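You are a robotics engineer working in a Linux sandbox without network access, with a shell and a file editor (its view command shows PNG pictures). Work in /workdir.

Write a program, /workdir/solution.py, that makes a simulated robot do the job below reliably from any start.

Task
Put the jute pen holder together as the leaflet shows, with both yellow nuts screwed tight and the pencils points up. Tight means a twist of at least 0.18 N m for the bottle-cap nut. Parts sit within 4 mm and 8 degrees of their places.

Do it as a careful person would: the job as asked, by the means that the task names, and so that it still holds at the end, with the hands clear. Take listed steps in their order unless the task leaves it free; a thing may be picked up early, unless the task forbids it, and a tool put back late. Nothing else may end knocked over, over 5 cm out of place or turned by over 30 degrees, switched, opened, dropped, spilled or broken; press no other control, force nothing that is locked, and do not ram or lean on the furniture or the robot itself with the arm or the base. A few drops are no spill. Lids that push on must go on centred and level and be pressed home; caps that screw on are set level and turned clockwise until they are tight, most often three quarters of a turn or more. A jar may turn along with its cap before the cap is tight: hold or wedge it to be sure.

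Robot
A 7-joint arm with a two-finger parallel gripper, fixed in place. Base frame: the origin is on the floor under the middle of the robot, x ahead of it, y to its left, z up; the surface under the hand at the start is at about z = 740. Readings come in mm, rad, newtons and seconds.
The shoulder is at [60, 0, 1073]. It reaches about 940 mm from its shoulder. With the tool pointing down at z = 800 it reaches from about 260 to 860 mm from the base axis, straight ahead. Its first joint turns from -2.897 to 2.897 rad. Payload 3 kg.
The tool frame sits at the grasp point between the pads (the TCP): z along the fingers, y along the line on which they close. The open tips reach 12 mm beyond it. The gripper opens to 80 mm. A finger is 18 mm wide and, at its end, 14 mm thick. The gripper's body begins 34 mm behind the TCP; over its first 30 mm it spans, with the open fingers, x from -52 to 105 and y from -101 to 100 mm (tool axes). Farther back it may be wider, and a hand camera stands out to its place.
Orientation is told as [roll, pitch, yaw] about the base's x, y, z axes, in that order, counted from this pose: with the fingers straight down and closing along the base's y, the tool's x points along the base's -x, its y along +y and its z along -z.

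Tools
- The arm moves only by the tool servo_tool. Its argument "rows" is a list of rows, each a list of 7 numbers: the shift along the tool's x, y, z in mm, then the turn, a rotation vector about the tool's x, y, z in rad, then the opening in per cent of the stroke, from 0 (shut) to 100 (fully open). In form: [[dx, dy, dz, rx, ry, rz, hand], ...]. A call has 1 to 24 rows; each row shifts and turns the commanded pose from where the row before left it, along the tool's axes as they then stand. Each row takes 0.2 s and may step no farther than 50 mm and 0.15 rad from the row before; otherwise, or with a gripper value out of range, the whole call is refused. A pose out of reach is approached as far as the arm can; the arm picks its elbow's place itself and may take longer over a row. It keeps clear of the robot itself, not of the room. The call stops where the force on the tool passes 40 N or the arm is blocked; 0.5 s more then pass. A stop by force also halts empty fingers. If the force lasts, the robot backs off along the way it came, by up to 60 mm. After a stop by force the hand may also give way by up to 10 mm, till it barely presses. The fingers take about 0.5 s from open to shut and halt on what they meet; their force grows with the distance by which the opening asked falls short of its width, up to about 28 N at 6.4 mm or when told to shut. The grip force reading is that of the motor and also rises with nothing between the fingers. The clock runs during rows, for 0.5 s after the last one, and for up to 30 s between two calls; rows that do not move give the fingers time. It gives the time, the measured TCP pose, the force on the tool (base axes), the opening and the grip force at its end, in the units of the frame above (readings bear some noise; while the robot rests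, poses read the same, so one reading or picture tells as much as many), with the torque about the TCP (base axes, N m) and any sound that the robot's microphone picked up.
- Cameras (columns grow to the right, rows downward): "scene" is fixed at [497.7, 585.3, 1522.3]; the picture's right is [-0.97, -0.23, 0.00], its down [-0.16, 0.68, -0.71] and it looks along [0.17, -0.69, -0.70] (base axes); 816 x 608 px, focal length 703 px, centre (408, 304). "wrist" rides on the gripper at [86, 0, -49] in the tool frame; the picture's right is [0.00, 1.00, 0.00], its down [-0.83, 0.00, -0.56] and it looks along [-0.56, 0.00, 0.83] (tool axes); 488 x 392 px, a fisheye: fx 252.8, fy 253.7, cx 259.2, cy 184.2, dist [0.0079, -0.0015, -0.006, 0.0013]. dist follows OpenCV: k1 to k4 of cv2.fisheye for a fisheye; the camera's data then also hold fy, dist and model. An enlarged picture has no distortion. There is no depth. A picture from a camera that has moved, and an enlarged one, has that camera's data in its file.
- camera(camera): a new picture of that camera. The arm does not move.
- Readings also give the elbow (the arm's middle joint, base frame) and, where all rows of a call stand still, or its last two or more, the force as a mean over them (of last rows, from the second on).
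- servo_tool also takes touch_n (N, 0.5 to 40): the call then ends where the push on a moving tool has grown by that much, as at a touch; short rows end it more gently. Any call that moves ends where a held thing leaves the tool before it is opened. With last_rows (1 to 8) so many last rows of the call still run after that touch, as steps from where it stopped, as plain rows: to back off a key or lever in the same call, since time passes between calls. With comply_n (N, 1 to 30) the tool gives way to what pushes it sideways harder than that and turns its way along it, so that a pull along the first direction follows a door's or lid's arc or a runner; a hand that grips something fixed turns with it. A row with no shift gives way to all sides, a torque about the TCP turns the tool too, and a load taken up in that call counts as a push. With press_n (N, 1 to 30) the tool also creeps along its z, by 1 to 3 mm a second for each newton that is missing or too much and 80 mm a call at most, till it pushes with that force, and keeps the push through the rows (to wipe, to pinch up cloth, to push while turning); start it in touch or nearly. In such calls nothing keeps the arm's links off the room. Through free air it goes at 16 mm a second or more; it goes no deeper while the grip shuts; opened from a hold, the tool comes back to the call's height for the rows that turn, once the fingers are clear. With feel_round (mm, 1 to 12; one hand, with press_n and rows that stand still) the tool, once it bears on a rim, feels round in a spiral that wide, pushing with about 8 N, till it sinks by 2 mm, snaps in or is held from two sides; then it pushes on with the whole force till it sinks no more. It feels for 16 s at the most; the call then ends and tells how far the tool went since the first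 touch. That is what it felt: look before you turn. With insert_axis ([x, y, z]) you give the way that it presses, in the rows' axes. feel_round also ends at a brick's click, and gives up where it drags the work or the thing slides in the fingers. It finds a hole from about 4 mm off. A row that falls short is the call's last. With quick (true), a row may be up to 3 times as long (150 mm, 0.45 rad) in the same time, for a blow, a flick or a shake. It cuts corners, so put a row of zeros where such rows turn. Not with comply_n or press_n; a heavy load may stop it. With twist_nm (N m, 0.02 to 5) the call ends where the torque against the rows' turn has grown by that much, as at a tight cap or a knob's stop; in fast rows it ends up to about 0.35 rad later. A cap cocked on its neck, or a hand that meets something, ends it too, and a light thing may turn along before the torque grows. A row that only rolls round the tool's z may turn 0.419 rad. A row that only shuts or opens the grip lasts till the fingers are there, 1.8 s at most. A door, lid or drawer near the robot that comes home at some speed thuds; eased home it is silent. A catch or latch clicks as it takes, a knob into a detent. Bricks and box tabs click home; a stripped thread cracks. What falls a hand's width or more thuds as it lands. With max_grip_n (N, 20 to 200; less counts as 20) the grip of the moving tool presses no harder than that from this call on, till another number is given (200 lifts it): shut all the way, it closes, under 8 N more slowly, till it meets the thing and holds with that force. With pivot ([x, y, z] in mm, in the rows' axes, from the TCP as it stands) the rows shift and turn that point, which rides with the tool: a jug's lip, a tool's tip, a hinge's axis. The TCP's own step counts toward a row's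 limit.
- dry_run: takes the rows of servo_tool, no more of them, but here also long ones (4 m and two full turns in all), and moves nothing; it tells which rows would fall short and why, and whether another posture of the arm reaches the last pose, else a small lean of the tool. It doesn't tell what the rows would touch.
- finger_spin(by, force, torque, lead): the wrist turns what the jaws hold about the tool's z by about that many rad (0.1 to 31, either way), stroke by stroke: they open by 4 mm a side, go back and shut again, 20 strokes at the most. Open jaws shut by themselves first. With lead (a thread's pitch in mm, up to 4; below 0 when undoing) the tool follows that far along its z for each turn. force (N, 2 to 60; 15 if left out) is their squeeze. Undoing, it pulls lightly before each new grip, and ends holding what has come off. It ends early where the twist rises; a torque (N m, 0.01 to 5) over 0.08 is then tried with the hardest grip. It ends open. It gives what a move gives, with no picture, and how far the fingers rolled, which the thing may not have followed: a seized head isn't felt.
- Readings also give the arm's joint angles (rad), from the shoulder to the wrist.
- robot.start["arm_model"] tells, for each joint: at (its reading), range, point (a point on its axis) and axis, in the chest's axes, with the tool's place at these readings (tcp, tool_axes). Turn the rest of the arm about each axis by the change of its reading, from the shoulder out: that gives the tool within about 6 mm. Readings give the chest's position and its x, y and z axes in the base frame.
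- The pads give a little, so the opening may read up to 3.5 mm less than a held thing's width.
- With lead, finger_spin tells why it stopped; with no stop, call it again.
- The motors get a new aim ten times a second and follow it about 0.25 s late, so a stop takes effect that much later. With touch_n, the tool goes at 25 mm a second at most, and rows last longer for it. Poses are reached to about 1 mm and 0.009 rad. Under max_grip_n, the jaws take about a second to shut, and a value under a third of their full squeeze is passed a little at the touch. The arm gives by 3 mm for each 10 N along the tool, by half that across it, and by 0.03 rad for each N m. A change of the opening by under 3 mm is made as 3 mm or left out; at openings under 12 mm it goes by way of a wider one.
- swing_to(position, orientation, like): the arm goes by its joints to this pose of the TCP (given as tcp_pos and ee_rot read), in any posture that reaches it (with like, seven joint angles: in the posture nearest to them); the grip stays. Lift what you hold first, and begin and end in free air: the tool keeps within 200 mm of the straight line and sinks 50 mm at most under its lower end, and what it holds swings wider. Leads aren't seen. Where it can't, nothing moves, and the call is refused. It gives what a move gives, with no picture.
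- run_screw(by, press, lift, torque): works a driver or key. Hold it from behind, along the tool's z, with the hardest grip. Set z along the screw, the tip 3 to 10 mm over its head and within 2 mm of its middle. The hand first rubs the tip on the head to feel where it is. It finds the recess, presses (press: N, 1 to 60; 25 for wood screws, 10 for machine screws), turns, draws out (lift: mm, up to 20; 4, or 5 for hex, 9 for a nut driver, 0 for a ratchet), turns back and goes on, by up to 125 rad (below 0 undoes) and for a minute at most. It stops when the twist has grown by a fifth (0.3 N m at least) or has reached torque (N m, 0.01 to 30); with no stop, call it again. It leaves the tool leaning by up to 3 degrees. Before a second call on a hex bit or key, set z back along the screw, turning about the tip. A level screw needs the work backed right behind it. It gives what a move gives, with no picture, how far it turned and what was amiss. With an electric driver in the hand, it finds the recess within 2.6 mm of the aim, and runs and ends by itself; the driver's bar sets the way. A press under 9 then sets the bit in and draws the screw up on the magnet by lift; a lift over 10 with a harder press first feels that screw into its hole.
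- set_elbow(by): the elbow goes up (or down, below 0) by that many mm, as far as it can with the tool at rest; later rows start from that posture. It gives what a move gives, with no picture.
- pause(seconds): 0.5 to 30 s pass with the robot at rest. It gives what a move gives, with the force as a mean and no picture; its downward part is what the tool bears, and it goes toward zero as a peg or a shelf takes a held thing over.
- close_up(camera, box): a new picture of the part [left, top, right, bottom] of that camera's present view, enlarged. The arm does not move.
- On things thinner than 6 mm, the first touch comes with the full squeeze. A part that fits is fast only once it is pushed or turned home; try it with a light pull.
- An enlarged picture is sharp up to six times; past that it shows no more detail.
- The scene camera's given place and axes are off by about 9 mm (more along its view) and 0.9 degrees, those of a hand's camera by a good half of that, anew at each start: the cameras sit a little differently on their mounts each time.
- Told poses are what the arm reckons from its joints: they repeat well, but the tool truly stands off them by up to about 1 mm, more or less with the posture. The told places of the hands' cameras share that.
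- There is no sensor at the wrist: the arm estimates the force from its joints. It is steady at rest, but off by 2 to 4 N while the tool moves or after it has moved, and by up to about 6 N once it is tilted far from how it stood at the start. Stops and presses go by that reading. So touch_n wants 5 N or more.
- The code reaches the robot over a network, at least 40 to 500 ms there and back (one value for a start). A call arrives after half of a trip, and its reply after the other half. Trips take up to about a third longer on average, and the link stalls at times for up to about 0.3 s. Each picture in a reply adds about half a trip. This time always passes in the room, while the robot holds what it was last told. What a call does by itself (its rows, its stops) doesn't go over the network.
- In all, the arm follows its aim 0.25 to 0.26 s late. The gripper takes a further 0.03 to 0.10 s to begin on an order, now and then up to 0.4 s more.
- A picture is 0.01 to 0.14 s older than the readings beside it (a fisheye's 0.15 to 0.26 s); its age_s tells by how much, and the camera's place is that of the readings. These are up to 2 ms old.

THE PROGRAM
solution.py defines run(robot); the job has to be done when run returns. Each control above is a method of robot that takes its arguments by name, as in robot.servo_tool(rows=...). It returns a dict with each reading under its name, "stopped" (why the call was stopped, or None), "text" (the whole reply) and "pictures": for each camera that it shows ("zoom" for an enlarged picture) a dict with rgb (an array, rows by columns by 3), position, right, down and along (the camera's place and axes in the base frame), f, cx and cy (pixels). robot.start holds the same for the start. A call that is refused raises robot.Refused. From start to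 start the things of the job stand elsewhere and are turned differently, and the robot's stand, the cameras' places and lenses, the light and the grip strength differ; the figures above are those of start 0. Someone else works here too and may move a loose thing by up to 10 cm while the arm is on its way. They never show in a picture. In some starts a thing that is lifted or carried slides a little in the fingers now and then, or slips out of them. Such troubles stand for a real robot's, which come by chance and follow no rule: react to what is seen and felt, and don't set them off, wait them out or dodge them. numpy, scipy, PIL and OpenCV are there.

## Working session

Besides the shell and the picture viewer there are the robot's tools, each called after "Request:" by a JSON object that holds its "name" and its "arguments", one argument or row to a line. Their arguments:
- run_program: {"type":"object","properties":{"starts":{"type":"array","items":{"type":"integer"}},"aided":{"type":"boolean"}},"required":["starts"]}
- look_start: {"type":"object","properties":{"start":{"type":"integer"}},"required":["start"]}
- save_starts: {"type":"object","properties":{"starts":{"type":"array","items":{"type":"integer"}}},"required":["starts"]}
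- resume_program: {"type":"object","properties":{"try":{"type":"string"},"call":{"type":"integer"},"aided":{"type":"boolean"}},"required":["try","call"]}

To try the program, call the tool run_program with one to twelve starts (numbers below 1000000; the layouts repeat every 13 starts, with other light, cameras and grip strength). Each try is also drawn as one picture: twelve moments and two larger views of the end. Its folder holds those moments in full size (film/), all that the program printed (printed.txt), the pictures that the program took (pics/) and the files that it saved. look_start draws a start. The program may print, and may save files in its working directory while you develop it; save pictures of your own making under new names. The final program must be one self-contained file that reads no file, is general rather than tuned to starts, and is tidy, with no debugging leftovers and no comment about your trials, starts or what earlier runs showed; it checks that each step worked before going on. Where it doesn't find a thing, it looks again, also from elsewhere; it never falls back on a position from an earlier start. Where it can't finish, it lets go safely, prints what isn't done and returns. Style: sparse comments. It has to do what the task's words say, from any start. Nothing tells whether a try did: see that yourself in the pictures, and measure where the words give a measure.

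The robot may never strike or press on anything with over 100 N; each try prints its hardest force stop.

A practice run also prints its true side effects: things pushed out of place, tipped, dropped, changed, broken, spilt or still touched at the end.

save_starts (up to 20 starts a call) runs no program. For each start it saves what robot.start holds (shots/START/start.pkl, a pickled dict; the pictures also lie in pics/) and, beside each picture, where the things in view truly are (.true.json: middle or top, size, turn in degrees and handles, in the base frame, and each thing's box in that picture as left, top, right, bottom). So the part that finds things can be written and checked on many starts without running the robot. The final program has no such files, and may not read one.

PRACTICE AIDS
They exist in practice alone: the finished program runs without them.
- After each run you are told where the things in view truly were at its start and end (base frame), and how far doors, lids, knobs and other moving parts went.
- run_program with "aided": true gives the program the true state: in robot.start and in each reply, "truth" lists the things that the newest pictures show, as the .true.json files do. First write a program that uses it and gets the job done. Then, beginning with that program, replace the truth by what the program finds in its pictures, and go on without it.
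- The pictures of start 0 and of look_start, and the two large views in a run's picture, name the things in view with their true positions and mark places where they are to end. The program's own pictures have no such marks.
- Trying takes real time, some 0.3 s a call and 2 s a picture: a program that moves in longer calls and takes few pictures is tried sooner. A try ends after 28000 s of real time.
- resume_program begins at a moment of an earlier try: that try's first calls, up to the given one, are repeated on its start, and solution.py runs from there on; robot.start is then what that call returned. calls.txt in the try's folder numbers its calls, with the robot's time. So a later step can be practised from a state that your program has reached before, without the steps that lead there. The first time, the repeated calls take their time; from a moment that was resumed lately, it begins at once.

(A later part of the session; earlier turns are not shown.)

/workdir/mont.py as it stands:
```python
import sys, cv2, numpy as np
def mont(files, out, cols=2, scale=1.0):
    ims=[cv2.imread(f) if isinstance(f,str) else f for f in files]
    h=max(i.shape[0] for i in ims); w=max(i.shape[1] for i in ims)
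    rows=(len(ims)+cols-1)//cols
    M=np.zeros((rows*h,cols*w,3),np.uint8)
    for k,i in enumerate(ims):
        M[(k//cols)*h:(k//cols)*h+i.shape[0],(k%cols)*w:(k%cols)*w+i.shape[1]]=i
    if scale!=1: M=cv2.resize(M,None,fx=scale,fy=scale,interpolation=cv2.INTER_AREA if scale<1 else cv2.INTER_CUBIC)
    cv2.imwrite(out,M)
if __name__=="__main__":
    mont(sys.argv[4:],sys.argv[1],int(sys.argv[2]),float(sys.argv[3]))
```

View /workdir/v/a.png

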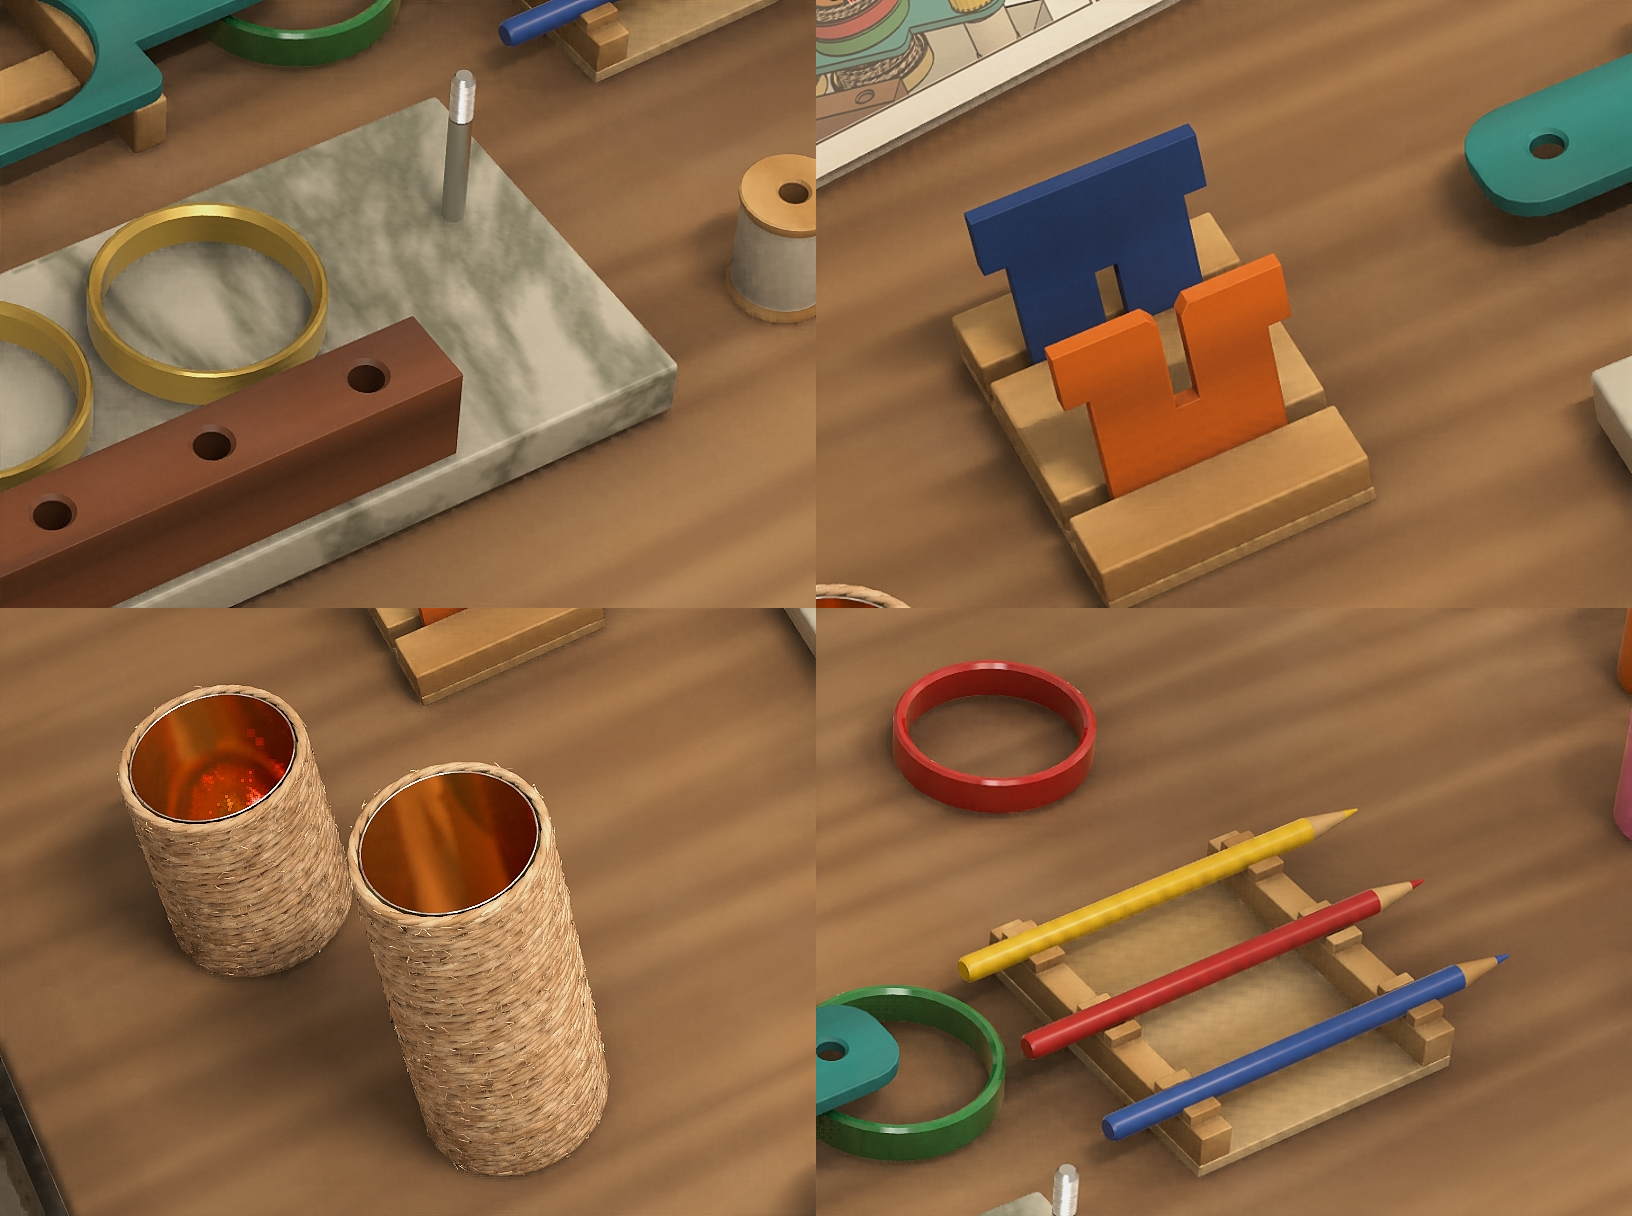

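View /workdir/v/b.png

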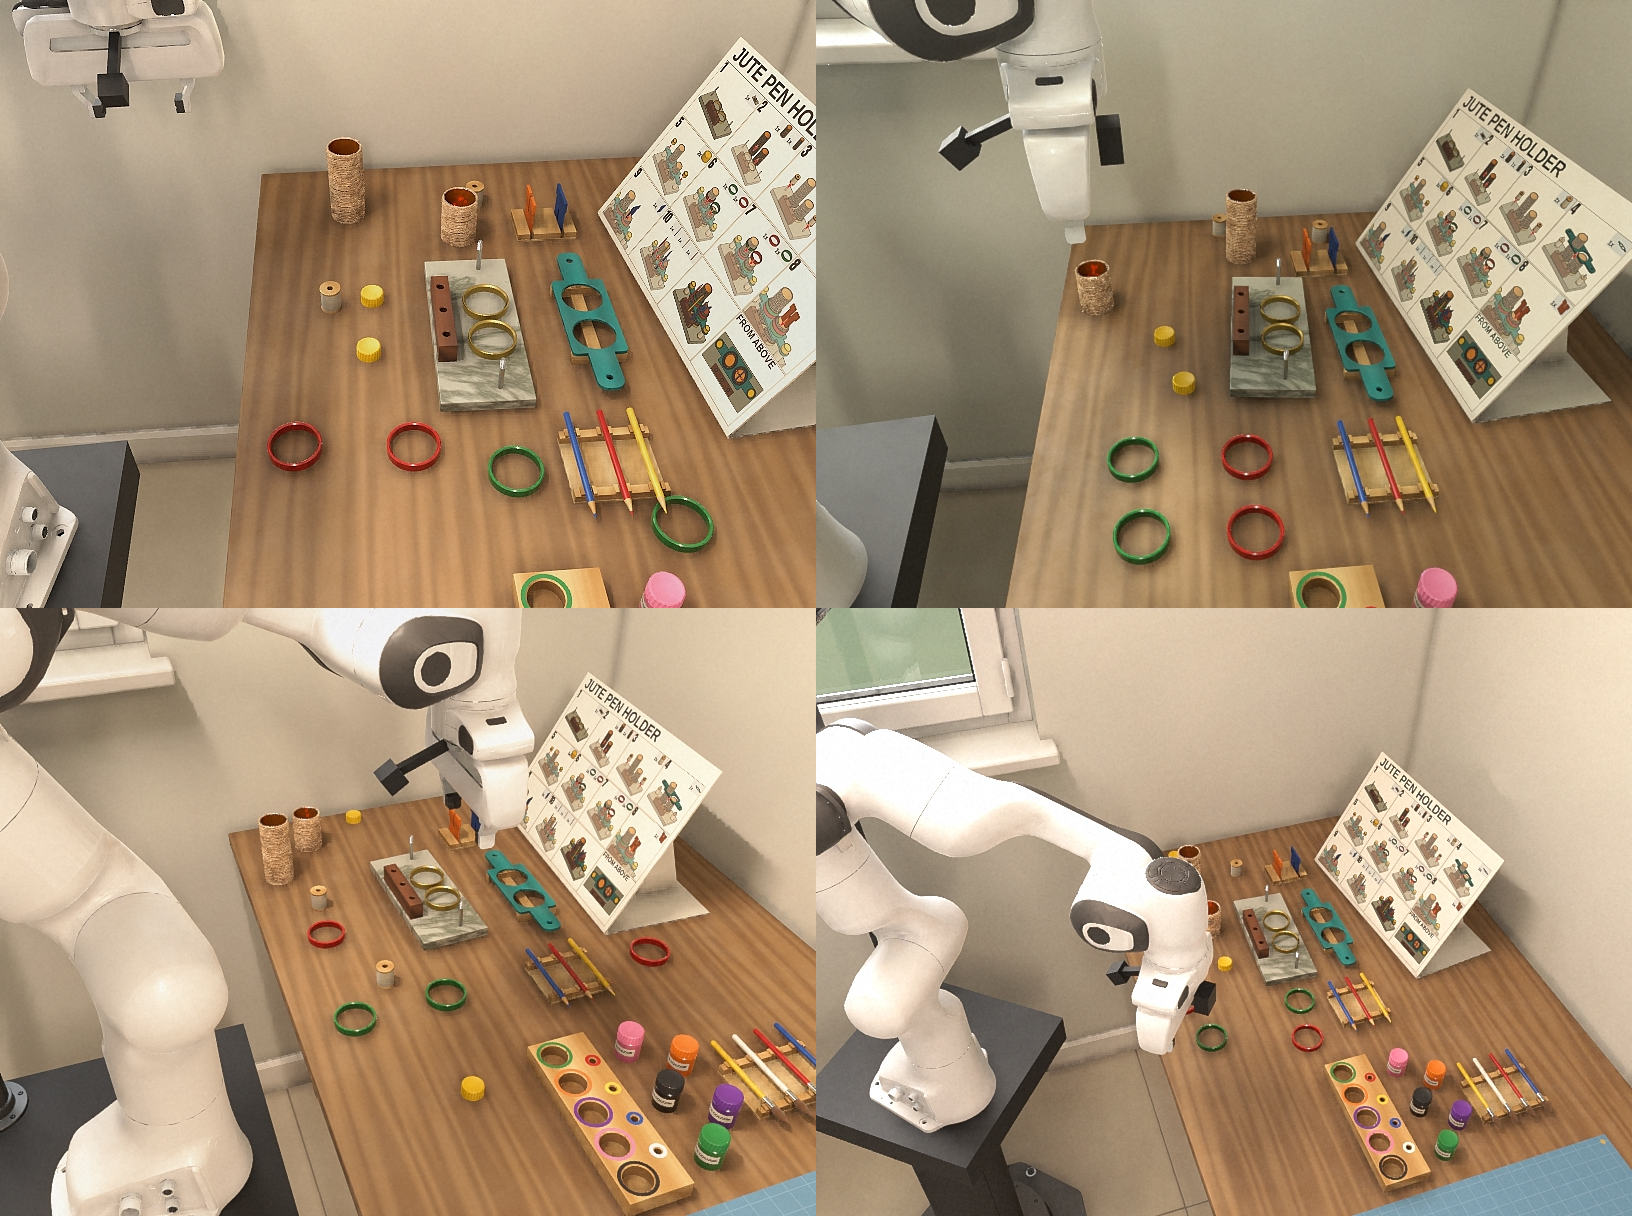

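View /workdir/v/c.png

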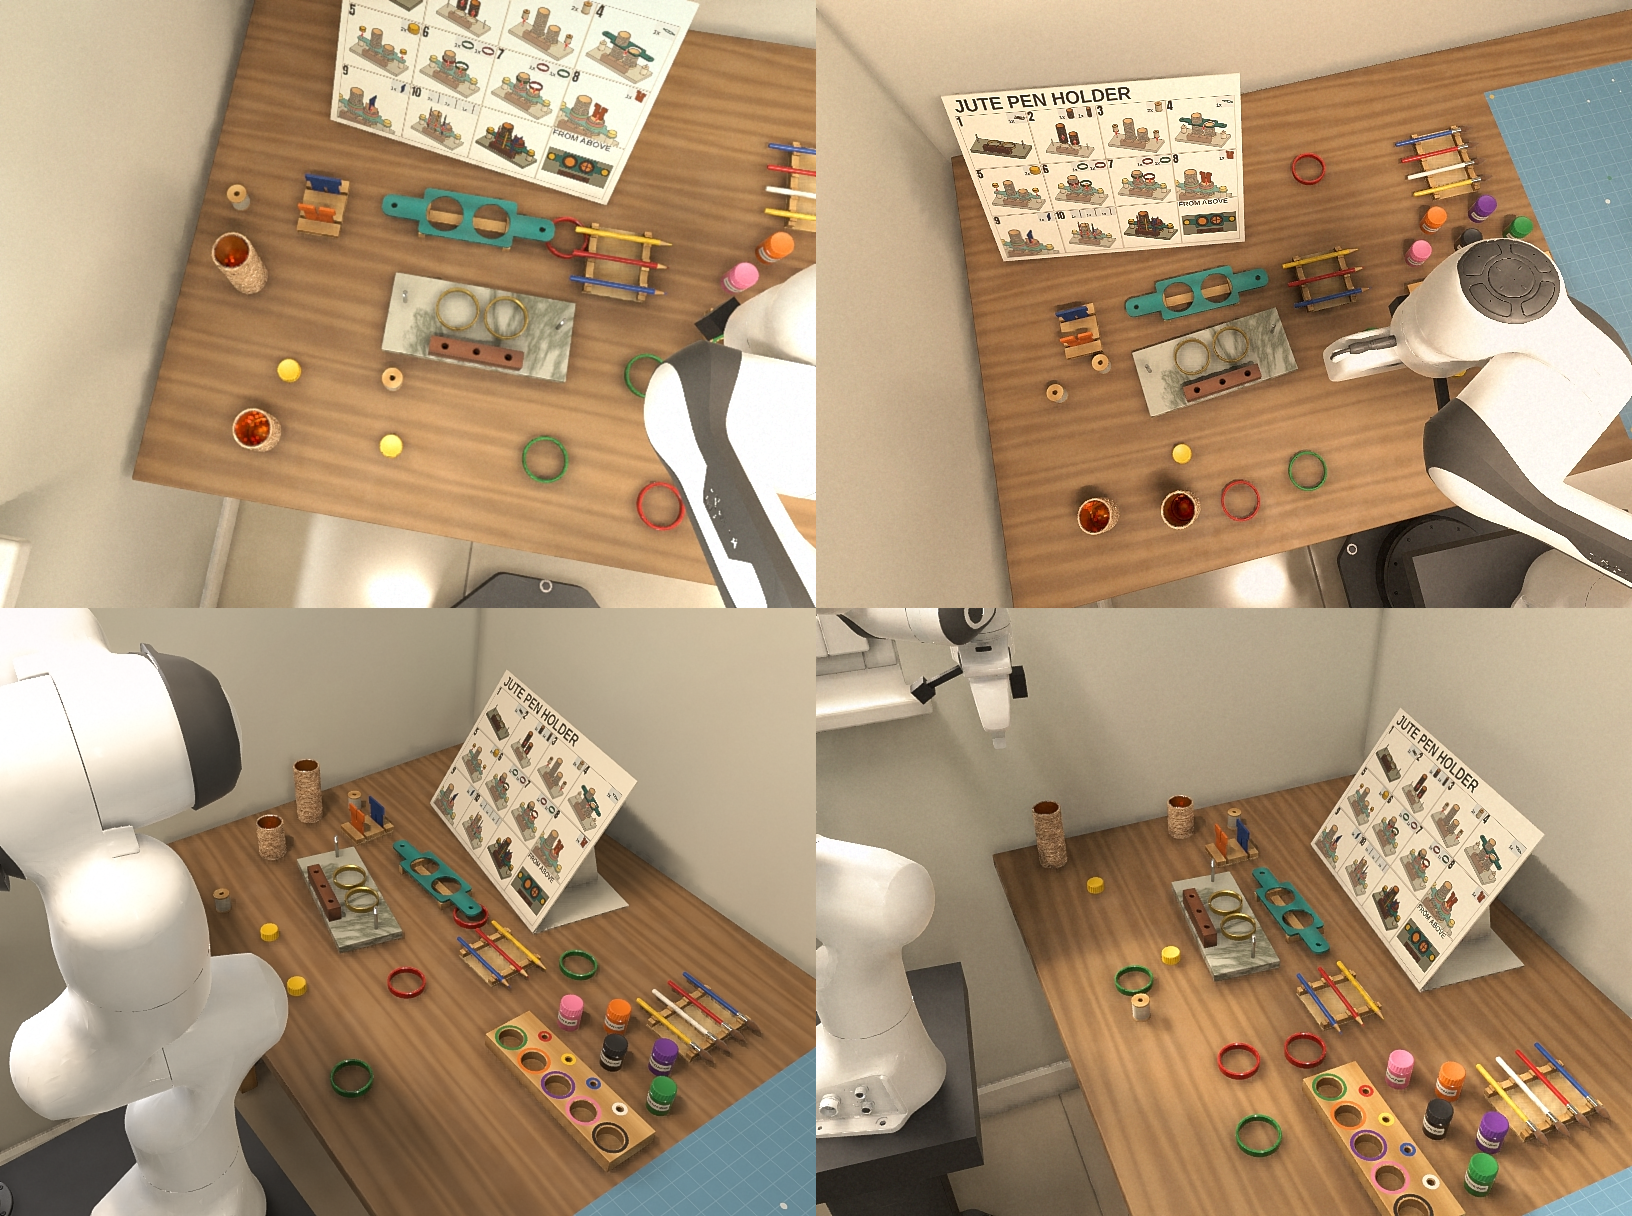

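View /workdir/v/d.png

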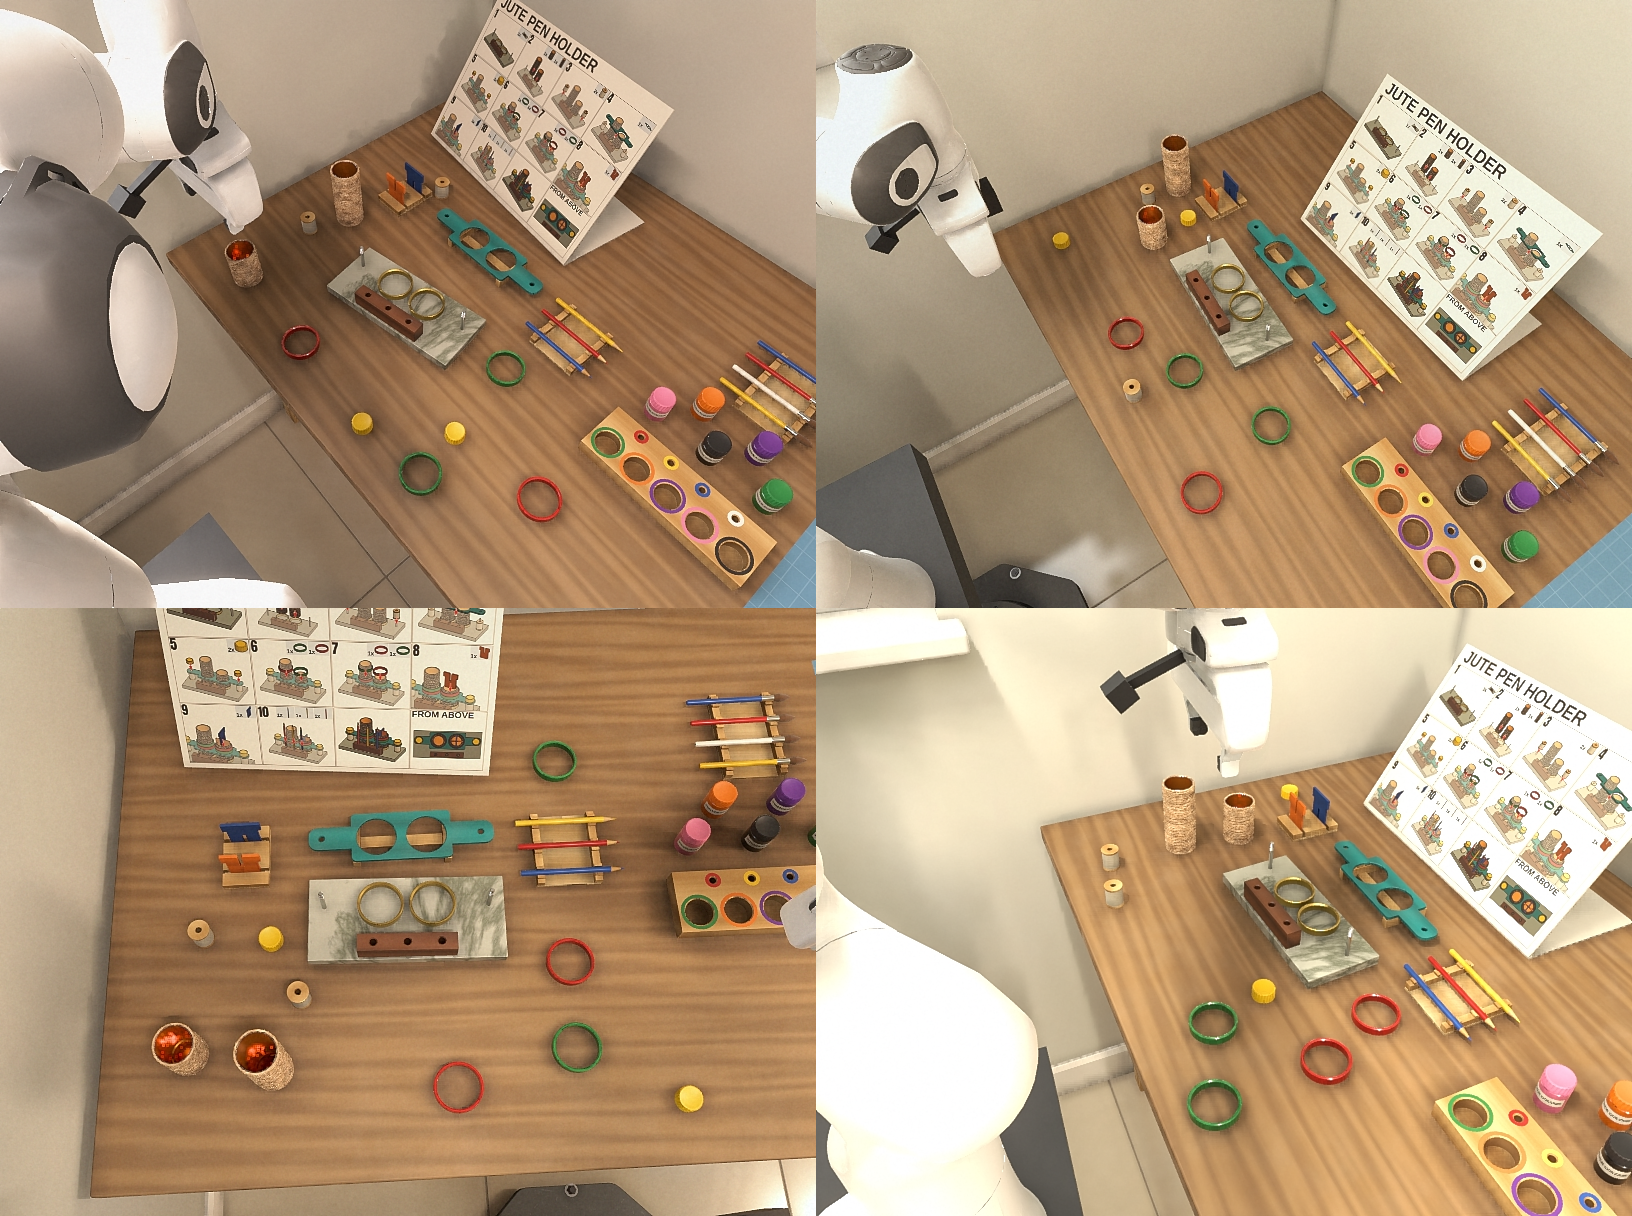

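```bash
cd /workdir; cat > tab.py <<'EOF'
import json, pickle, numpy as np, sys
for s in range(13):
    st=pickle.load(open(f'shots/{s}/start.pkl','rb'))
    T={}
    for c in ('scene','wrist'):
        for t in json.load(open(f'shots/{s}/pics/000_{c}.true.json'))['things']:
            T[(t['name'],tuple(t['centre']))]=t
    b=[t for t in T.values() if 'marble' in t['name']][0]
    a=np.radians(b['yaw']); R=np.array([[np.cos(a),np.sin(a)],[-np.sin(a),np.cos(a)]])
    sc=st['pictures']['scene']; w=st['pictures']['wrist']
    print(s,'tcp',st['tcp_pos'],st['ee_rot'],'chest',st['chest position'],'base',b['centre'],b['yaw'],'scene',np.round(sc['position']),sc['f'],sc['rgb'].shape, 'wrist',np.round(np.array(w['position'])-st['tcp_pos'],1),w['along'],w['f'],w['rgb'].shape,w.get('model'))
    print('   q',st['joint angles'], 'robot in holder frame', np.round(R@(-np.array(b['centre'][:2]))))
    out=[]
    for t in T.values():
        if t is b: continue
        p=R@(np.array(t['centre'][:2])-b['centre'][:2])
        n=''.join(x[0] for x in t['name'].split())
        out.append(f"{n}({p[0]:.0f},{p[1]:.0f}|r{np.hypot(t['centre'][0]-60,t['centre'][1]):.0f}" + (f"|{(t['yaw']-b['yaw']+180)%360-180:.0f})" if n in('py','od','bd','rcp','ycp','bcp') else ')'))
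    print('   ',' '.join(out))
EOF
python3 tab.py
```

```text
0 tcp [463.9, -238.6, 1021.8] [0.0, 0.0, 0.0] chest [0.1, 0.1, 1072.9] base [678.0, -79.0, 773.0] -136.0 scene [ 498.  585. 1522.] 703.0 (608, 816, 3) wrist [-86.7   0.2  48.5] [ 5.638e-01  4.000e-04 -8.259e-01] 252.8 (392, 488, 3) fisheye
   q [0.414, -0.286, -0.923, 2.395, -0.281, 0.942, -0.319] robot in holder frame [ 433. -528.]
    ttc(-259,-84|r763) stc(-299,10|r849) wcr(-189,-168|r660) wcr(174,-32|r503) py(-1,122|r723|2) rb(372,-87|r400) gb(123,123|r665) gb(152,-217|r359) rb(224,235|r740) od(-205,77|r819|2) bd(-207,122|r851|2) rcp(219,106|r616|-88) ycp(220,140|r649|92) bcp(220,68|r580|92) bn(28,-236|r440)
1 tcp [425.2, -172.1, 1009.6] [0.0, 0.0, 0.0] chest [0.0, 0.1, 1073.0] base [281.0, -543.0, 773.0] 176.0 scene [-444. -378. 1482.] 818.3 (608, 816, 3) wrist [-86.8  -0.1  48.6] [ 0.5622 -0.0016 -0.827 ] 252.8 (392, 488, 3) fisheye
   q [-0.045, -0.384, -0.394, 2.615, -0.187, 0.892, -0.297] robot in holder frame [ 318. -522.]
    ttc(-260,-159|r635) stc(-197,-2|r695) wcr(-60,-181|r470) wcr(-275,29|r770) py(-7,143|r720|2) rb(174,-87|r447) gb(212,20|r548) gb(284,178|r705) rb(168,-217|r322) od(-212,100|r783|2) bd(-213,145|r820|2) rcp(213,125|r653|-88) ycp(211,160|r688|92) bcp(213,88|r616|92) bn(26,-133|r456)
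2 tcp [378.7, 175.1, 1040.9] [0.0, 0.0, 0.0] chest [-0.1, -0.1, 1072.9] base [613.0, 289.0, 773.0] -101.0 scene [ 421. -427. 1352.] 658.5 (608, 816, 3) wrist [-86.7   0.   48.7] [ 5.616e-01 -5.000e-04 -8.274e-01] 252.8 (392, 488, 3) fisheye
   q [0.469, -0.541, 0.031, 2.683, 0.019, 0.998, 0.487] robot in holder frame [ 401. -547.]
    ttc(-209,-41|r747) stc(-70,-260|r512) wcr(-284,-78|r789) wcr(-262,97|r875) py(22,122|r712|6) rb(323,-28|r465) gb(330,-147|r346) gb(229,-168|r357) rb(224,-36|r481) od(-179,65|r793|6) bd(-183,109|r827|6) rcp(242,120|r626|-84) ycp(239,155|r660|96) bcp(247,84|r589|96) bn(103,-116|r469)
3 tcp [443.4, 104.7, 1078.3] [0.0, 0.0, 0.0] chest [-0.2, 0.0, 1073.1] base [508.0, 405.0, 773.0] -88.0 scene [ 102. -666. 1568.] 835.2 (608, 816, 3) wrist [-87.    0.1  48.4] [ 0.5624 -0.     -0.8269] 252.8 (392, 488, 3) fisheye
   q [0.237, -0.468, 0.028, 2.525, 0.014, 1.082, 0.255] robot in holder frame [ 387. -522.]
    ttc(-161,-209|r606) stc(-245,-133|r714) wcr(-52,-170|r529) wcr(171,-137|r391) py(49,152|r702|-2) rb(32,-184|r453) gb(231,-205|r301) gb(233,-67|r425) rb(261,264|r737) od(-158,124|r801|-2) bd(-155,168|r832|-2) rcp(267,119|r593|-92) ycp(268,153|r626|88) bcp(266,81|r556|88) bn(-302,-25|r817)
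4 tcp [482.8, 59.1, 1049.2] [0.0, 0.0, 0.0] chest [-0.1, 0.0, 1073.1] base [488.0, 563.0, 773.0] -55.0 scene [ 811. -665. 2010.] 835.2 (608, 816, 3) wrist [-86.9   0.1  48.6] [ 0.5616 -0.0011 -0.8274] 252.8 (392, 488, 3) fisheye
   q [0.138, -0.339, 0.002, 2.492, 0.0, 0.99, 0.14] robot in holder frame [ 181. -723.]
    ttc(-201,-136|r680) stc(-63,-127|r614) wcr(-18,-238|r494) wcr(-233,-17|r795) py(2,120|r822|3) rb(123,-228|r456) gb(224,-197|r476) gb(181,-3|r671) rb(273,-20|r656) od(-201,72|r854|3) bd(-203,116|r894|3) rcp(223,108|r781|-87) ycp(221,142|r815|93) bcp(225,70|r743|93) bn(-322,-144|r754)
5 tcp [398.7, -362.3, 990.6] [0.0, 0.0, 0.0] chest [-0.1, -0.0, 1073.0] base [603.0, -232.0, 773.0] -136.0 scene [ 487.  -15. 1760.] 748.7 (608, 816, 3) wrist [-86.8  -0.1  48.6] [ 5.622e-01 -2.000e-04 -8.270e-01] 252.8 (392, 488, 3) fisheye
   q [-0.78, -0.049, -0.038, 2.351, -0.003, 0.84, -0.817] robot in holder frame [ 273. -586.]
    ttc(-327,14|r788) stc(-260,-193|r602) wcr(-365,120|r891) wcr(-103,-94|r560) py(-42,150|r745|1) rb(270,-190|r357) gb(234,-23|r521) gb(114,-159|r403) rb(100,151|r707) od(-246,111|r809|1) bd(-247,155|r846|1) rcp(178,130|r676|-89) ycp(177,164|r710|91) bcp(179,92|r638|91) bn(-243,-106|r644)
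6 tcp [421.2, 240.9, 1047.7] [0.0, 0.0, 0.0] chest [0.0, -0.2, 1072.9] base [517.0, 451.0, 773.0] -83.0 scene [ 322.  474. 1754.] 623.1 (608, 816, 3) wrist [-86.8  -0.4  48.5] [ 0.5627  0.0013 -0.8267] 252.8 (392, 488, 3) fisheye
   q [0.559, -0.314, 0.028, 2.473, 0.012, 0.983, 0.578] robot in holder frame [ 385. -568.]
    ttc(-116,-201|r594) stc(-239,-171|r715) wcr(-176,53|r798) wcr(-257,30|r843) py(9,120|r736|-5) rb(-31,-220|r512) gb(84,-211|r428) gb(259,-58|r470) rb(271,282|r800) od(-198,99|r847|-5) bd(-195,143|r877|-5) rcp(225,78|r610|-95) ycp(228,112|r642|85) bcp(223,40|r574|85) bn(-96,-123|r622)
7 tcp [131.6, 401.2, 1042.0] [0.002, 0.0, -0.002] chest [-0.3, 0.1, 1073.0] base [531.0, 382.0, 773.0] -106.0 scene [ -77. -552. 1688.] 835.2 (608, 816, 3) wrist [-86.8  -0.1  48.8] [ 0.5627 -0.0009 -0.8267] 252.8 (392, 488, 3) fisheye
   q [1.365, -0.393, 0.028, 2.56, 0.014, 0.974, 1.384] robot in holder frame [ 514. -405.]
    ttc(-272,15|r850) stc(-182,-86|r728) wcr(-57,-206|r572) wcr(-266,106|r888) py(13,161|r702|12) rb(119,182|r650) gb(291,291|r671) gb(372,-119|r260) rb(227,20|r456) od(-179,82|r801|12) bd(-189,125|r833|12) rcp(232,184|r594|-78) ycp(226,218|r627|102) bcp(241,147|r557|102) bn(39,-149|r499)
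8 tcp [281.3, 356.9, 1072.0] [0.0, 0.0, 0.0] chest [-0.0, 0.0, 1072.9] base [591.0, 185.0, 773.0] -88.0 scene [ 273. -835. 1652.] 835.2 (608, 816, 3) wrist [-86.9  -0.3  48.8] [ 5.615e-01 -3.000e-04 -8.275e-01] 252.8 (392, 488, 3) fisheye
   q [1.005, -0.387, 0.01, 2.475, 0.003, 1.054, 1.012] robot in holder frame [ 164. -597.]
    ttc(-276,-237|r535) stc(-298,15|r722) wcr(-286,121|r799) wcr(157,-182|r356) py(7,117|r673|5) rb(290,-74|r479) gb(416,-93|r510) gb(86,-175|r371) rb(301,23|r576) od(-194,63|r700|5) bd(-198,106|r739|5) rcp(227,112|r652|-85) ycp(224,146|r686|95) bcp(231,74|r615|95) bn(-170,-181|r490)
9 tcp [383.9, 407.3, 1033.5] [0.0, 0.0, 0.0] chest [0.0, -0.2, 1072.9] base [589.0, 275.0, 773.0] -83.0 scene [ 158. -187. 1600.] 642.2 (608, 816, 3) wrist [-86.6   0.   48.8] [ 0.563  -0.0019 -0.8265] 252.8 (392, 488, 3) fisheye
   q [0.89, -0.04, 0.009, 2.218, 0.0, 0.962, 0.899] robot in holder frame [ 201. -618.]
    ttc(-212,101|r782) stc(-256,-115|r642) wcr(-249,32|r747) wcr(-114,254|r874) py(41,179|r757|-11) rb(-86,-158|r497) gb(198,-211|r348) gb(197,4|r563) rb(346,-139|r441) od(-167,182|r830|-11) bd(-159,225|r865|-11) rcp(252,113|r673|-101) ycp(259,147|r707|79) bcp(245,77|r636|79) bn(200,-132|r426)
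10 tcp [381.8, 299.5, 994.0] [0.002, 0.0, 0.0] chest [0.0, 0.1, 1073.0] base [713.0, 172.0, 773.0] -94.0 scene [ 383. -341. 1633.] 618.7 (608, 816, 3) wrist [-86.9   0.   48.6] [ 0.5626  0.0009 -0.8267] 252.8 (392, 488, 3) fisheye
   q [0.735, -0.216, 0.014, 2.529, 0.005, 0.829, 0.745] robot in holder frame [ 221. -699.]
    ttc(-295,46|r855) stc(-195,-55|r715) wcr(-292,-21|r801) wcr(85,-218|r442) py(-11,130|r802|4) rb(-26,-184|r516) gb(234,-54|r586) gb(85,-128|r528) rb(275,-194|r449) od(-213,77|r836|4) bd(-216,121|r875|4) rcp(209,122|r761|-86) ycp(207,156|r795|94) bcp(213,84|r723|94) bn(-271,-210|r650)
11 tcp [386.4, -126.6, 1071.4] [0.0, 0.0, -0.002] chest [0.0, 0.1, 1073.0] base [566.0, 252.0, 773.0] -97.0 scene [ 218.  301. 1700.] 803.0 (608, 816, 3) wrist [-86.9   0.2  48.7] [ 5.618e-01 -7.000e-04 -8.273e-01] 252.8 (392, 488, 3) fisheye
   q [-0.344, -0.625, -0.024, 2.662, -0.014, 1.105, -0.354] robot in holder frame [ 319. -531.]
    ttc(-164,-187|r554) stc(-268,-168|r654) wcr(-259,-18|r729) wcr(-133,-99|r580) py(-5,114|r666|2) rb(58,-212|r362) gb(203,-168|r323) gb(209,230|r709) rb(205,-58|r427) od(-209,70|r751|2) bd(-210,113|r784|2) rcp(215,98|r578|-88) ycp(214,132|r611|92) bcp(216,61|r541|92) bn(-173,-22|r661)
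12 tcp [393.9, 283.6, 1064.6] [0.0, 0.0, 0.001] chest [0.1, -0.0, 1073.0] base [534.0, 326.0, 773.0] -84.0 scene [ 181. -353. 1407.] 710.1 (608, 816, 3) wrist [-86.8  -0.3  48.8] [ 5.622e-01 -5.000e-04 -8.270e-01] 252.8 (392, 488, 3) fisheye
   q [0.688, -0.321, 0.016, 2.433, 0.005, 1.03, 0.698] robot in holder frame [ 268. -565.]
    ttc(-241,-75|r672) stc(-224,22|r726) wcr(-148,-219|r510) wcr(-235,-195|r597) py(5,144|r703|-3) rb(233,-95|r413) gb(126,-188|r350) gb(232,-236|r272) rb(199,-1|r510) od(-202,117|r784|-3) bd(-199,161|r818|-3) rcp(223,110|r618|-93) ycp(224,144|r652|87) bcp(221,72|r580|87) bn(-302,163|r883)
```

```bash
cd /workdir; cat > solution.py <<'EOF'
import numpy as np, time, pickle
from scipy.spatial.transform import Rotation as Rot
R0=np.diag([-1.,1,-1])
def pose(r): return np.array(r['tcp_pos'],float), Rot.from_euler('xyz',r['ee_rot']).as_matrix()@R0
def run(robot):
    S={'r':robot.start}
    log=[]
    def call(name,**k):
        t=time.time(); r=getattr(robot,name)(**k)
        print(name,{a:b for a,b in k.items() if a!='rows'},'%.1fs'%(time.time()-t),list(r.get('pictures',{})), r['text'].replace('\n',' | '))
        if 'tcp_pos' in r: S['r']=r
        log.append((name,k,{a:b for a,b in r.items()}))
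        return r
    def go(p,R,hand=100):
        p0,Ra=pose(S['r']); p=np.array(p,float)
        rv=Rot.from_matrix(Ra.T@R).as_rotvec()
        n=int(max(np.ceil(np.linalg.norm(p-p0)/40),np.ceil(np.linalg.norm(rv)/0.14),1))
        rows=[];Rc=Ra
        for i in range(n):
            rows.append([*(Rc.T@(p-p0)/n),*(rv/n),hand]); Rc=Rc@Rot.from_rotvec(rv/n).as_matrix()
        rows=[[float(x) for x in r] for r in rows]
        print('GO',p,Rot.from_matrix(R@R0).as_euler('xyz'))
        return call('servo_tool',rows=rows)
    def ori(yaw,tilt=0): return Rot.from_euler('z',yaw,degrees=True).as_matrix()@Rot.from_euler('y',-tilt,degrees=True).as_matrix()@R0
    go([560,50,1000],ori(0))
    call('pause',seconds=1)
    call('servo_tool',rows=[[0,0,0,0,0,0,100]])
    call('camera',camera='scene')
    call('camera',camera='wrist')
    call('close_up',camera='wrist',box=[130,100,390,308])
    go([640,-40,900],ori(-46))
    call('camera',camera='wrist')
    call('close_up',camera='wrist',box=[130,100,390,308])
    call('close_up',camera='wrist',box=[0,0,488,392])
    call('close_up',camera='wrist',box=[100,220,420,392])
    call('servo_tool',rows=[[0,0,0,0,0,0,0]])
    call('close_up',camera='wrist',box=[200,250,320,346])
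    call('servo_tool',rows=[[0,0,0,0,0,0,40]])
    call('close_up',camera='wrist',box=[170,230,350,376])
    call('dry_run',rows=[[-300,0,0,0,0,0,40]])
    pickle.dump(log,open('log.pkl','wb'))
EOF
```

```text
(no output)
```

Request:
{"name": "run_program", "arguments": {
  "starts": [0]
}}

```text
start 0: the program ran to its end; ended at 16 s after 16 calls; force stops 0; side effects: none; picture: runs/003_start0/film.png
truly, at the start (base frame, mm): marble pen holder base middle [678.0, -79.0, 773.0], turned -136.0 degrees; tall twine-wound can middle [806.0, 162.0, 798.0], turned -94.0 degrees; short twine-wound can middle [900.0, 121.0, 775.0], turned -110.0 degrees; white cotton reel middle [697.0, 173.0, 757.0], turned -174.0 degrees; white cotton reel middle [531.0, -177.0, 757.0], turned 7.0 degrees; plywood yoke middle [764.0, -166.0, 758.0], turned -134.0 degrees; red bangle middle [350.0, -275.0, 746.0], turned -34.0 degrees; green bangle middle [675.0, -253.0, 746.0], turned 59.0 degrees; green bangle middle [418.0, -29.0, 746.0], turned 107.0 degrees; red bangle middle [680.0, -404.0, 746.0], turned -27.0 degrees; orange divider middle [879.0, 8.0, 772.0], turned -134.0 degrees; blue divider middle [911.0, -23.0, 772.0], turned -134.0 degrees; red colouring pencil middle [594.0, -307.0, 758.0], turned 136.0 degrees; yellow colouring pencil middle [617.0, -333.0, 758.0], turned -44.0 degrees; blue colouring pencil middle [567.0, -281.0, 758.0], turned -44.0 degrees; bottle-cap nut middle [494.0, 71.0, 747.0], turned -160.0 degrees
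truly, at the end (base frame, mm): marble pen holder base middle [678.0, -79.0, 773.0], turned -136.0 degrees; tall twine-wound can middle [806.0, 162.0, 798.0], turned -94.0 degrees; short twine-wound can middle [900.0, 121.0, 775.0], turned -110.0 degrees; white cotton reel middle [697.0, 173.0, 757.0], turned -174.0 degrees; white cotton reel middle [531.0, -177.0, 757.0], turned 7.0 degrees; plywood yoke middle [764.0, -166.0, 758.0], turned -134.0 degrees; red bangle middle [350.0, -275.0, 746.0], turned -34.0 degrees; green bangle middle [675.0, -253.0, 746.0], turned 59.0 degrees; green bangle middle [418.0, -29.0, 746.0], turned 107.0 degrees; red bangle middle [680.0, -404.0, 746.0], turned -27.0 degrees; orange divider middle [879.0, 8.0, 772.0], turned -134.0 degrees; blue divider middle [911.0, -23.0, 772.0], turned -134.0 degrees; red colouring pencil middle [594.0, -307.0, 758.0], turned 136.0 degrees; yellow colouring pencil middle [617.0, -333.0, 758.0], turned -44.0 degrees; blue colouring pencil middle [567.0, -281.0, 758.0], turned -44.0 degrees; bottle-cap nut middle [494.0, 71.0, 747.0], turned -160.0 degrees
0.8s ['wrist'] taken
close_up {'camera': 'wrist', 'box': [130, 100, 390, 308]} 0.8s ['zoom'] 1.56 times; it has an f, cx and cy of its own
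GO [640. -40. 900.] [ 0.          0.         -0.80285146]
servo_tool {} 2.1s [] clock: 9.2 | tcp_pos: [641.1, -40.1, 899.7] | ee_rot: [0.004, -0.002, -0.806] | force: [0.4, 1.9, 1.5] | torque: [-0.14, 0.04, 0.02] | grip_width: 80.2 | grasp_force: 0.1 | joint angles: [0.548, 0.412, -0.632, 2.089, 0.358, 0.744, 0.494] | elbow: [245.0, 56.0, 1336.1] | joints allow a turn about the tool's z of: [1.92, -4.363] | chest position: [0.3, 0.2, 1072.9] | chest axes: [[1.0, 0.0, -0.0002], [0.0, 1.0, 0.0], [0.0002, 0.0, 1.0]]
camera {'camera': 'wrist'} 0.9s ['wrist'] taken
close_up {'camera': 'wrist', 'box': [130, 100, 390, 308]} 1.0s ['zoom'] 1.56 times; it has an f, cx and cy of its own
close_up {'camera': 'wrist', 'box': [0, 0, 488, 392]} 1.0s ['zoom'] 0.45 times; it has an f, cx and cy of its own
close_up {'camera': 'wrist', 'box': [100, 220, 420, 392]} 1.1s ['zoom'] 0.94 times; it has an f, cx and cy of its own
servo_tool {} 1.2s [] clock: 13.1 | tcp_pos: [640.4, -40.0, 899.9] | ee_rot: [0.004, -0.003, -0.8] | force: [-0.4, 1.7, 0.6] | mean force: [-0.37, 1.68, 0.64] | torque: [-0.16, -0.11, -0.05] | grip_width: 0.0 | grasp_force: 21.5 | joint angles: [0.55, 0.41, -0.634, 2.091, 0.356, 0.742, 0.492] | elbow: [245.0, 56.0, 1336.1] | joints allow a turn about the tool's z of: [1.92, -4.363] | chest position: [0.1, 0.1, 1072.9] | chest axes: [[1.0, 0.0, 0.0], [0.0, 1.0, 0.0], [0.0, 0.0, 1.0]]
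close_up {'camera': 'wrist', 'box': [200, 250, 320, 346]} 1.0s ['zoom'] 3.43 times; it has an f, cx and cy of its own
servo_tool {} 1.1s [] clock: 15.0 | tcp_pos: [640.5, -40.0, 899.9] | ee_rot: [0.004, -0.003, -0.8] | force: [-0.4, 1.6, 0.6] | mean force: [-0.36, 1.68, 0.69] | torque: [-0.14, -0.11, -0.05] | grip_width: 31.9 | grasp_force: 0.0 | joint angles: [0.55, 0.41, -0.634, 2.091, 0.356, 0.742, 0.492] | elbow: [245.0, 56.0, 1336.1] | joints allow a turn about the tool's z of: [1.92, -4.363] | chest position: [0.1, 0.1, 1072.9] | chest axes: [[1.0, 0.0, 0.0], [0.0, 1.0, 0.0], [0.0, 0.0, 1.0]]
close_up {'camera': 'wrist', 'box': [170, 230, 350, 376]} 1.1s ['zoom'] 2.06 times; it has an f, cx and cy of its own
dry_run {} 0.5s [] would fall short: row 1 (row 1: the arm is stretched; short by 25.0 mm and 0.0 rad; no clear posture reaches the last pose from here; it does with the tool turned by [-0.017, -0.524, 0.0] rad about the base axes)
```

```bash
cd /workdir; P=runs/003_start0; head -c 3000 $P/printed.txt; ls $P $P/pics; cat $P/pics/*zoom.json; python3 mont.py v/a.png 3 1 $(ls $P/pics/*.png | tail -7)
```

```text
GO [ 560.   50. 1000.] [0. 0. 0.]
servo_tool {} 1.1s [] clock: 2.4 | tcp_pos: [559.8, 50.0, 1000.5] | ee_rot: [-0.002, 0.0, -0.001] | force: [0.3, -0.6, 1.6] | torque: [-0.02, -0.1, 0.15] | grip_width: 80.2 | grasp_force: 0.0 | joint angles: [0.648, -0.052, -0.545, 2.318, -0.038, 0.871, 0.129] | elbow: [129.1, -1.8, 1392.2] | joints allow a turn about the tool's z of: [1.92, -3.665] | chest position: [0.1, 0.1, 1072.9] | chest axes: [[1.0, 0.0, 0.0], [0.0, 1.0, 0.0], [0.0, 0.0, 1.0]]
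pause {'seconds': 1} 1.2s [] clock: 4.2 | tcp_pos: [559.8, 50.0, 1000.2] | ee_rot: [0.002, 0.0, 0.0] | force: [0.3, -1.0, 1.1] | mean force: [0.28, -0.94, 1.04] | torque: [0.01, -0.13, 0.07] | grip_width: 80.2 | grasp_force: 0.0 | joint angles: [0.648, -0.054, -0.545, 2.32, -0.035, 0.867, 0.126] | elbow: [129.1, -1.8, 1392.2] | chest position: [0.1, 0.1, 1072.9] | chest axes: [[1.0, 0.0, 0.0], [0.0, 1.0, 0.0], [0.0, 0.0, 1.0]]
servo_tool {} 0.8s [] clock: 5.3 | tcp_pos: [559.8, 50.0, 1000.2] | ee_rot: [0.002, 0.0, 0.0] | force: [0.2, -0.9, 1.0] | mean force: [0.31, -0.9, 1.0] | torque: [0.0, -0.13, 0.09] | grip_width: 80.2 | grasp_force: 0.0 | joint angles: [0.648, -0.052, -0.545, 2.32, -0.035, 0.867, 0.126] | elbow: [129.1, -1.8, 1392.2] | joints allow a turn about the tool's z of: [1.92, -3.665] | chest position: [0.1, 0.1, 1072.9] | chest axes: [[1.0, 0.0, 0.0], [0.0, 1.0, 0.0], [0.0, 0.0, 1.0]]
camera {'camera': 'scene'} 1.1s ['scene'] taken
camera {'camera': 'wrist'} 0.8s ['wrist'] taken
close_up {'camera': 'wrist', 'box': [130, 100, 390, 308]} 0.8s ['zoom'] 1.56 times; it has an f, cx and cy of its own
GO [640. -40. 900.] [ 0.          0.         -0.80285146]
servo_tool {} 2.1s [] clock: 9.2 | tcp_pos: [641.1, -40.1, 899.7] | ee_rot: [0.004, -0.002, -0.806] | force: [0.4, 1.9, 1.5] | torque: [-0.14, 0.04, 0.02] | grip_width: 80.2 | grasp_force: 0.1 | joint angles: [0.548, 0.412, -0.632, 2.089, 0.358, 0.744, 0.494] | elbow: [245.0, 56.0, 1336.1] | joints allow a turn about the tool's z of: [1.92, -4.363] | chest position: [0.3, 0.2, 1072.9] | chest axes: [[1.0, 0.0, -0.0002], [0.0, 1.0, 0.0], [0.0002, 0.0, 1.0]]
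camera {'camera': 'wrist'} 0.9s ['wrist'] taken
close_up {'camera': 'wrist', 'box': [130, 100, 390, 308]} 1.0s ['zoom'] 1.56 times; it has an f, cx and cy of its own
close_up {'camera': 'wrist', 'box': [0, 0, 488, 392]} 1.0s ['zoom'] 0.45 times; it has an f, cx and cy of its own
close_up {'camera': 'wrist', 'box': [100, 220, 420, 392]} 1.1s ['zoom'] 0.94 times; it has an f, cx and cy of its own
servo_tool {} 1.2s [] clock: 13.1 | tcp_pos: [640.4, -40.0, 899.9] | ee_rot: [0.004, -0.003, -0.8] | force: [-0.4, 1.7, 0.6] | mean force: [-0.37, 1.68, 0.64] | torque: [-0.16, -0.11, -0.05] | grip_width: 0.0 | grasp_force: 21.5 | joint angles: [0.55, 0.41, -0.634, 2.091, 0.356, 0.742, 0.492] | elbow: [245.0, 56.0, 1336.1] | joints allow a turn about the tool's z of: [1.92, -4.363] | chest position: [0.1, 0.1, 1072.9] | chest axes: [[1.0, 0.0, 0.0], [0.0, 1.0, 0.0runs/003_start0:
calls.txt
film
film.png
log.pkl
pics
printed.txt
solution.py

runs/003_start0/pics:
000_scene.json
000_scene.png
000_wrist.json
000_wrist.png
005_scene.json
005_scene.png
006_wrist.json
006_wrist.png
007_zoom.json
007_zoom.png
009_wrist.json
009_wrist.png
010_zoom.json
010_zoom.png
011_zoom.json
011_zoom.png
013_zoom.json
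013_zoom.png
015_zoom.json
015_zoom.png
017_zoom.json
017_zoom.png
{"position": [473.2, 50.1, 1048.9], "right": [-0.0002, 1.0, 0.0009], "down": [0.826, -0.0003, 0.5636], "along": [0.5636, 0.0008, -0.826], "f": 393.9, "cx": 242.0, "cy": 202.7, "age_s": 0.21}{"position": [579.8, 22.5, 948.4], "right": [0.7182, 0.6958, 0.0034], "down": [0.5723, -0.5934, 0.566], "along": [0.3958, -0.4044, -0.8244], "f": 393.9, "cx": 242.0, "cy": 202.7, "age_s": 0.224}{"position": [579.9, 22.5, 948.4], "right": [0.7182, 0.6958, 0.0035], "down": [0.5723, -0.5935, 0.566], "along": [0.3958, -0.4044, -0.8244], "f": 113.8, "cx": 243.8, "cy": 243.8, "age_s": 0.232}{"position": [579.9, 22.5, 948.4], "right": [0.7182, 0.6958, 0.0034], "down": [0.5724, -0.5934, 0.566], "along": [0.3958, -0.4044, -0.8244], "f": 237.6, "cx": 241.9, "cy": 68.6, "age_s": 0.234}{"position": [579.9, 22.5, 948.4], "right": [0.7182, 0.6958, 0.0034], "down": [0.5723, -0.5934, 0.566], "along": [0.3958, -0.4044, -0.8244], "f": 868.1, "cx": 240.5, "cy": -199.4, "age_s": 0.225}{"position": [579.9, 22.5, 948.4], "right": [0.7182, 0.6958, 0.0034], "down": [0.5723, -0.5935, 0.566], "along": [0.3958, -0.4045, -0.8244], "f": 520.5, "cx": 241.4, "cy": -63.0, "age_s": 0.239}
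```

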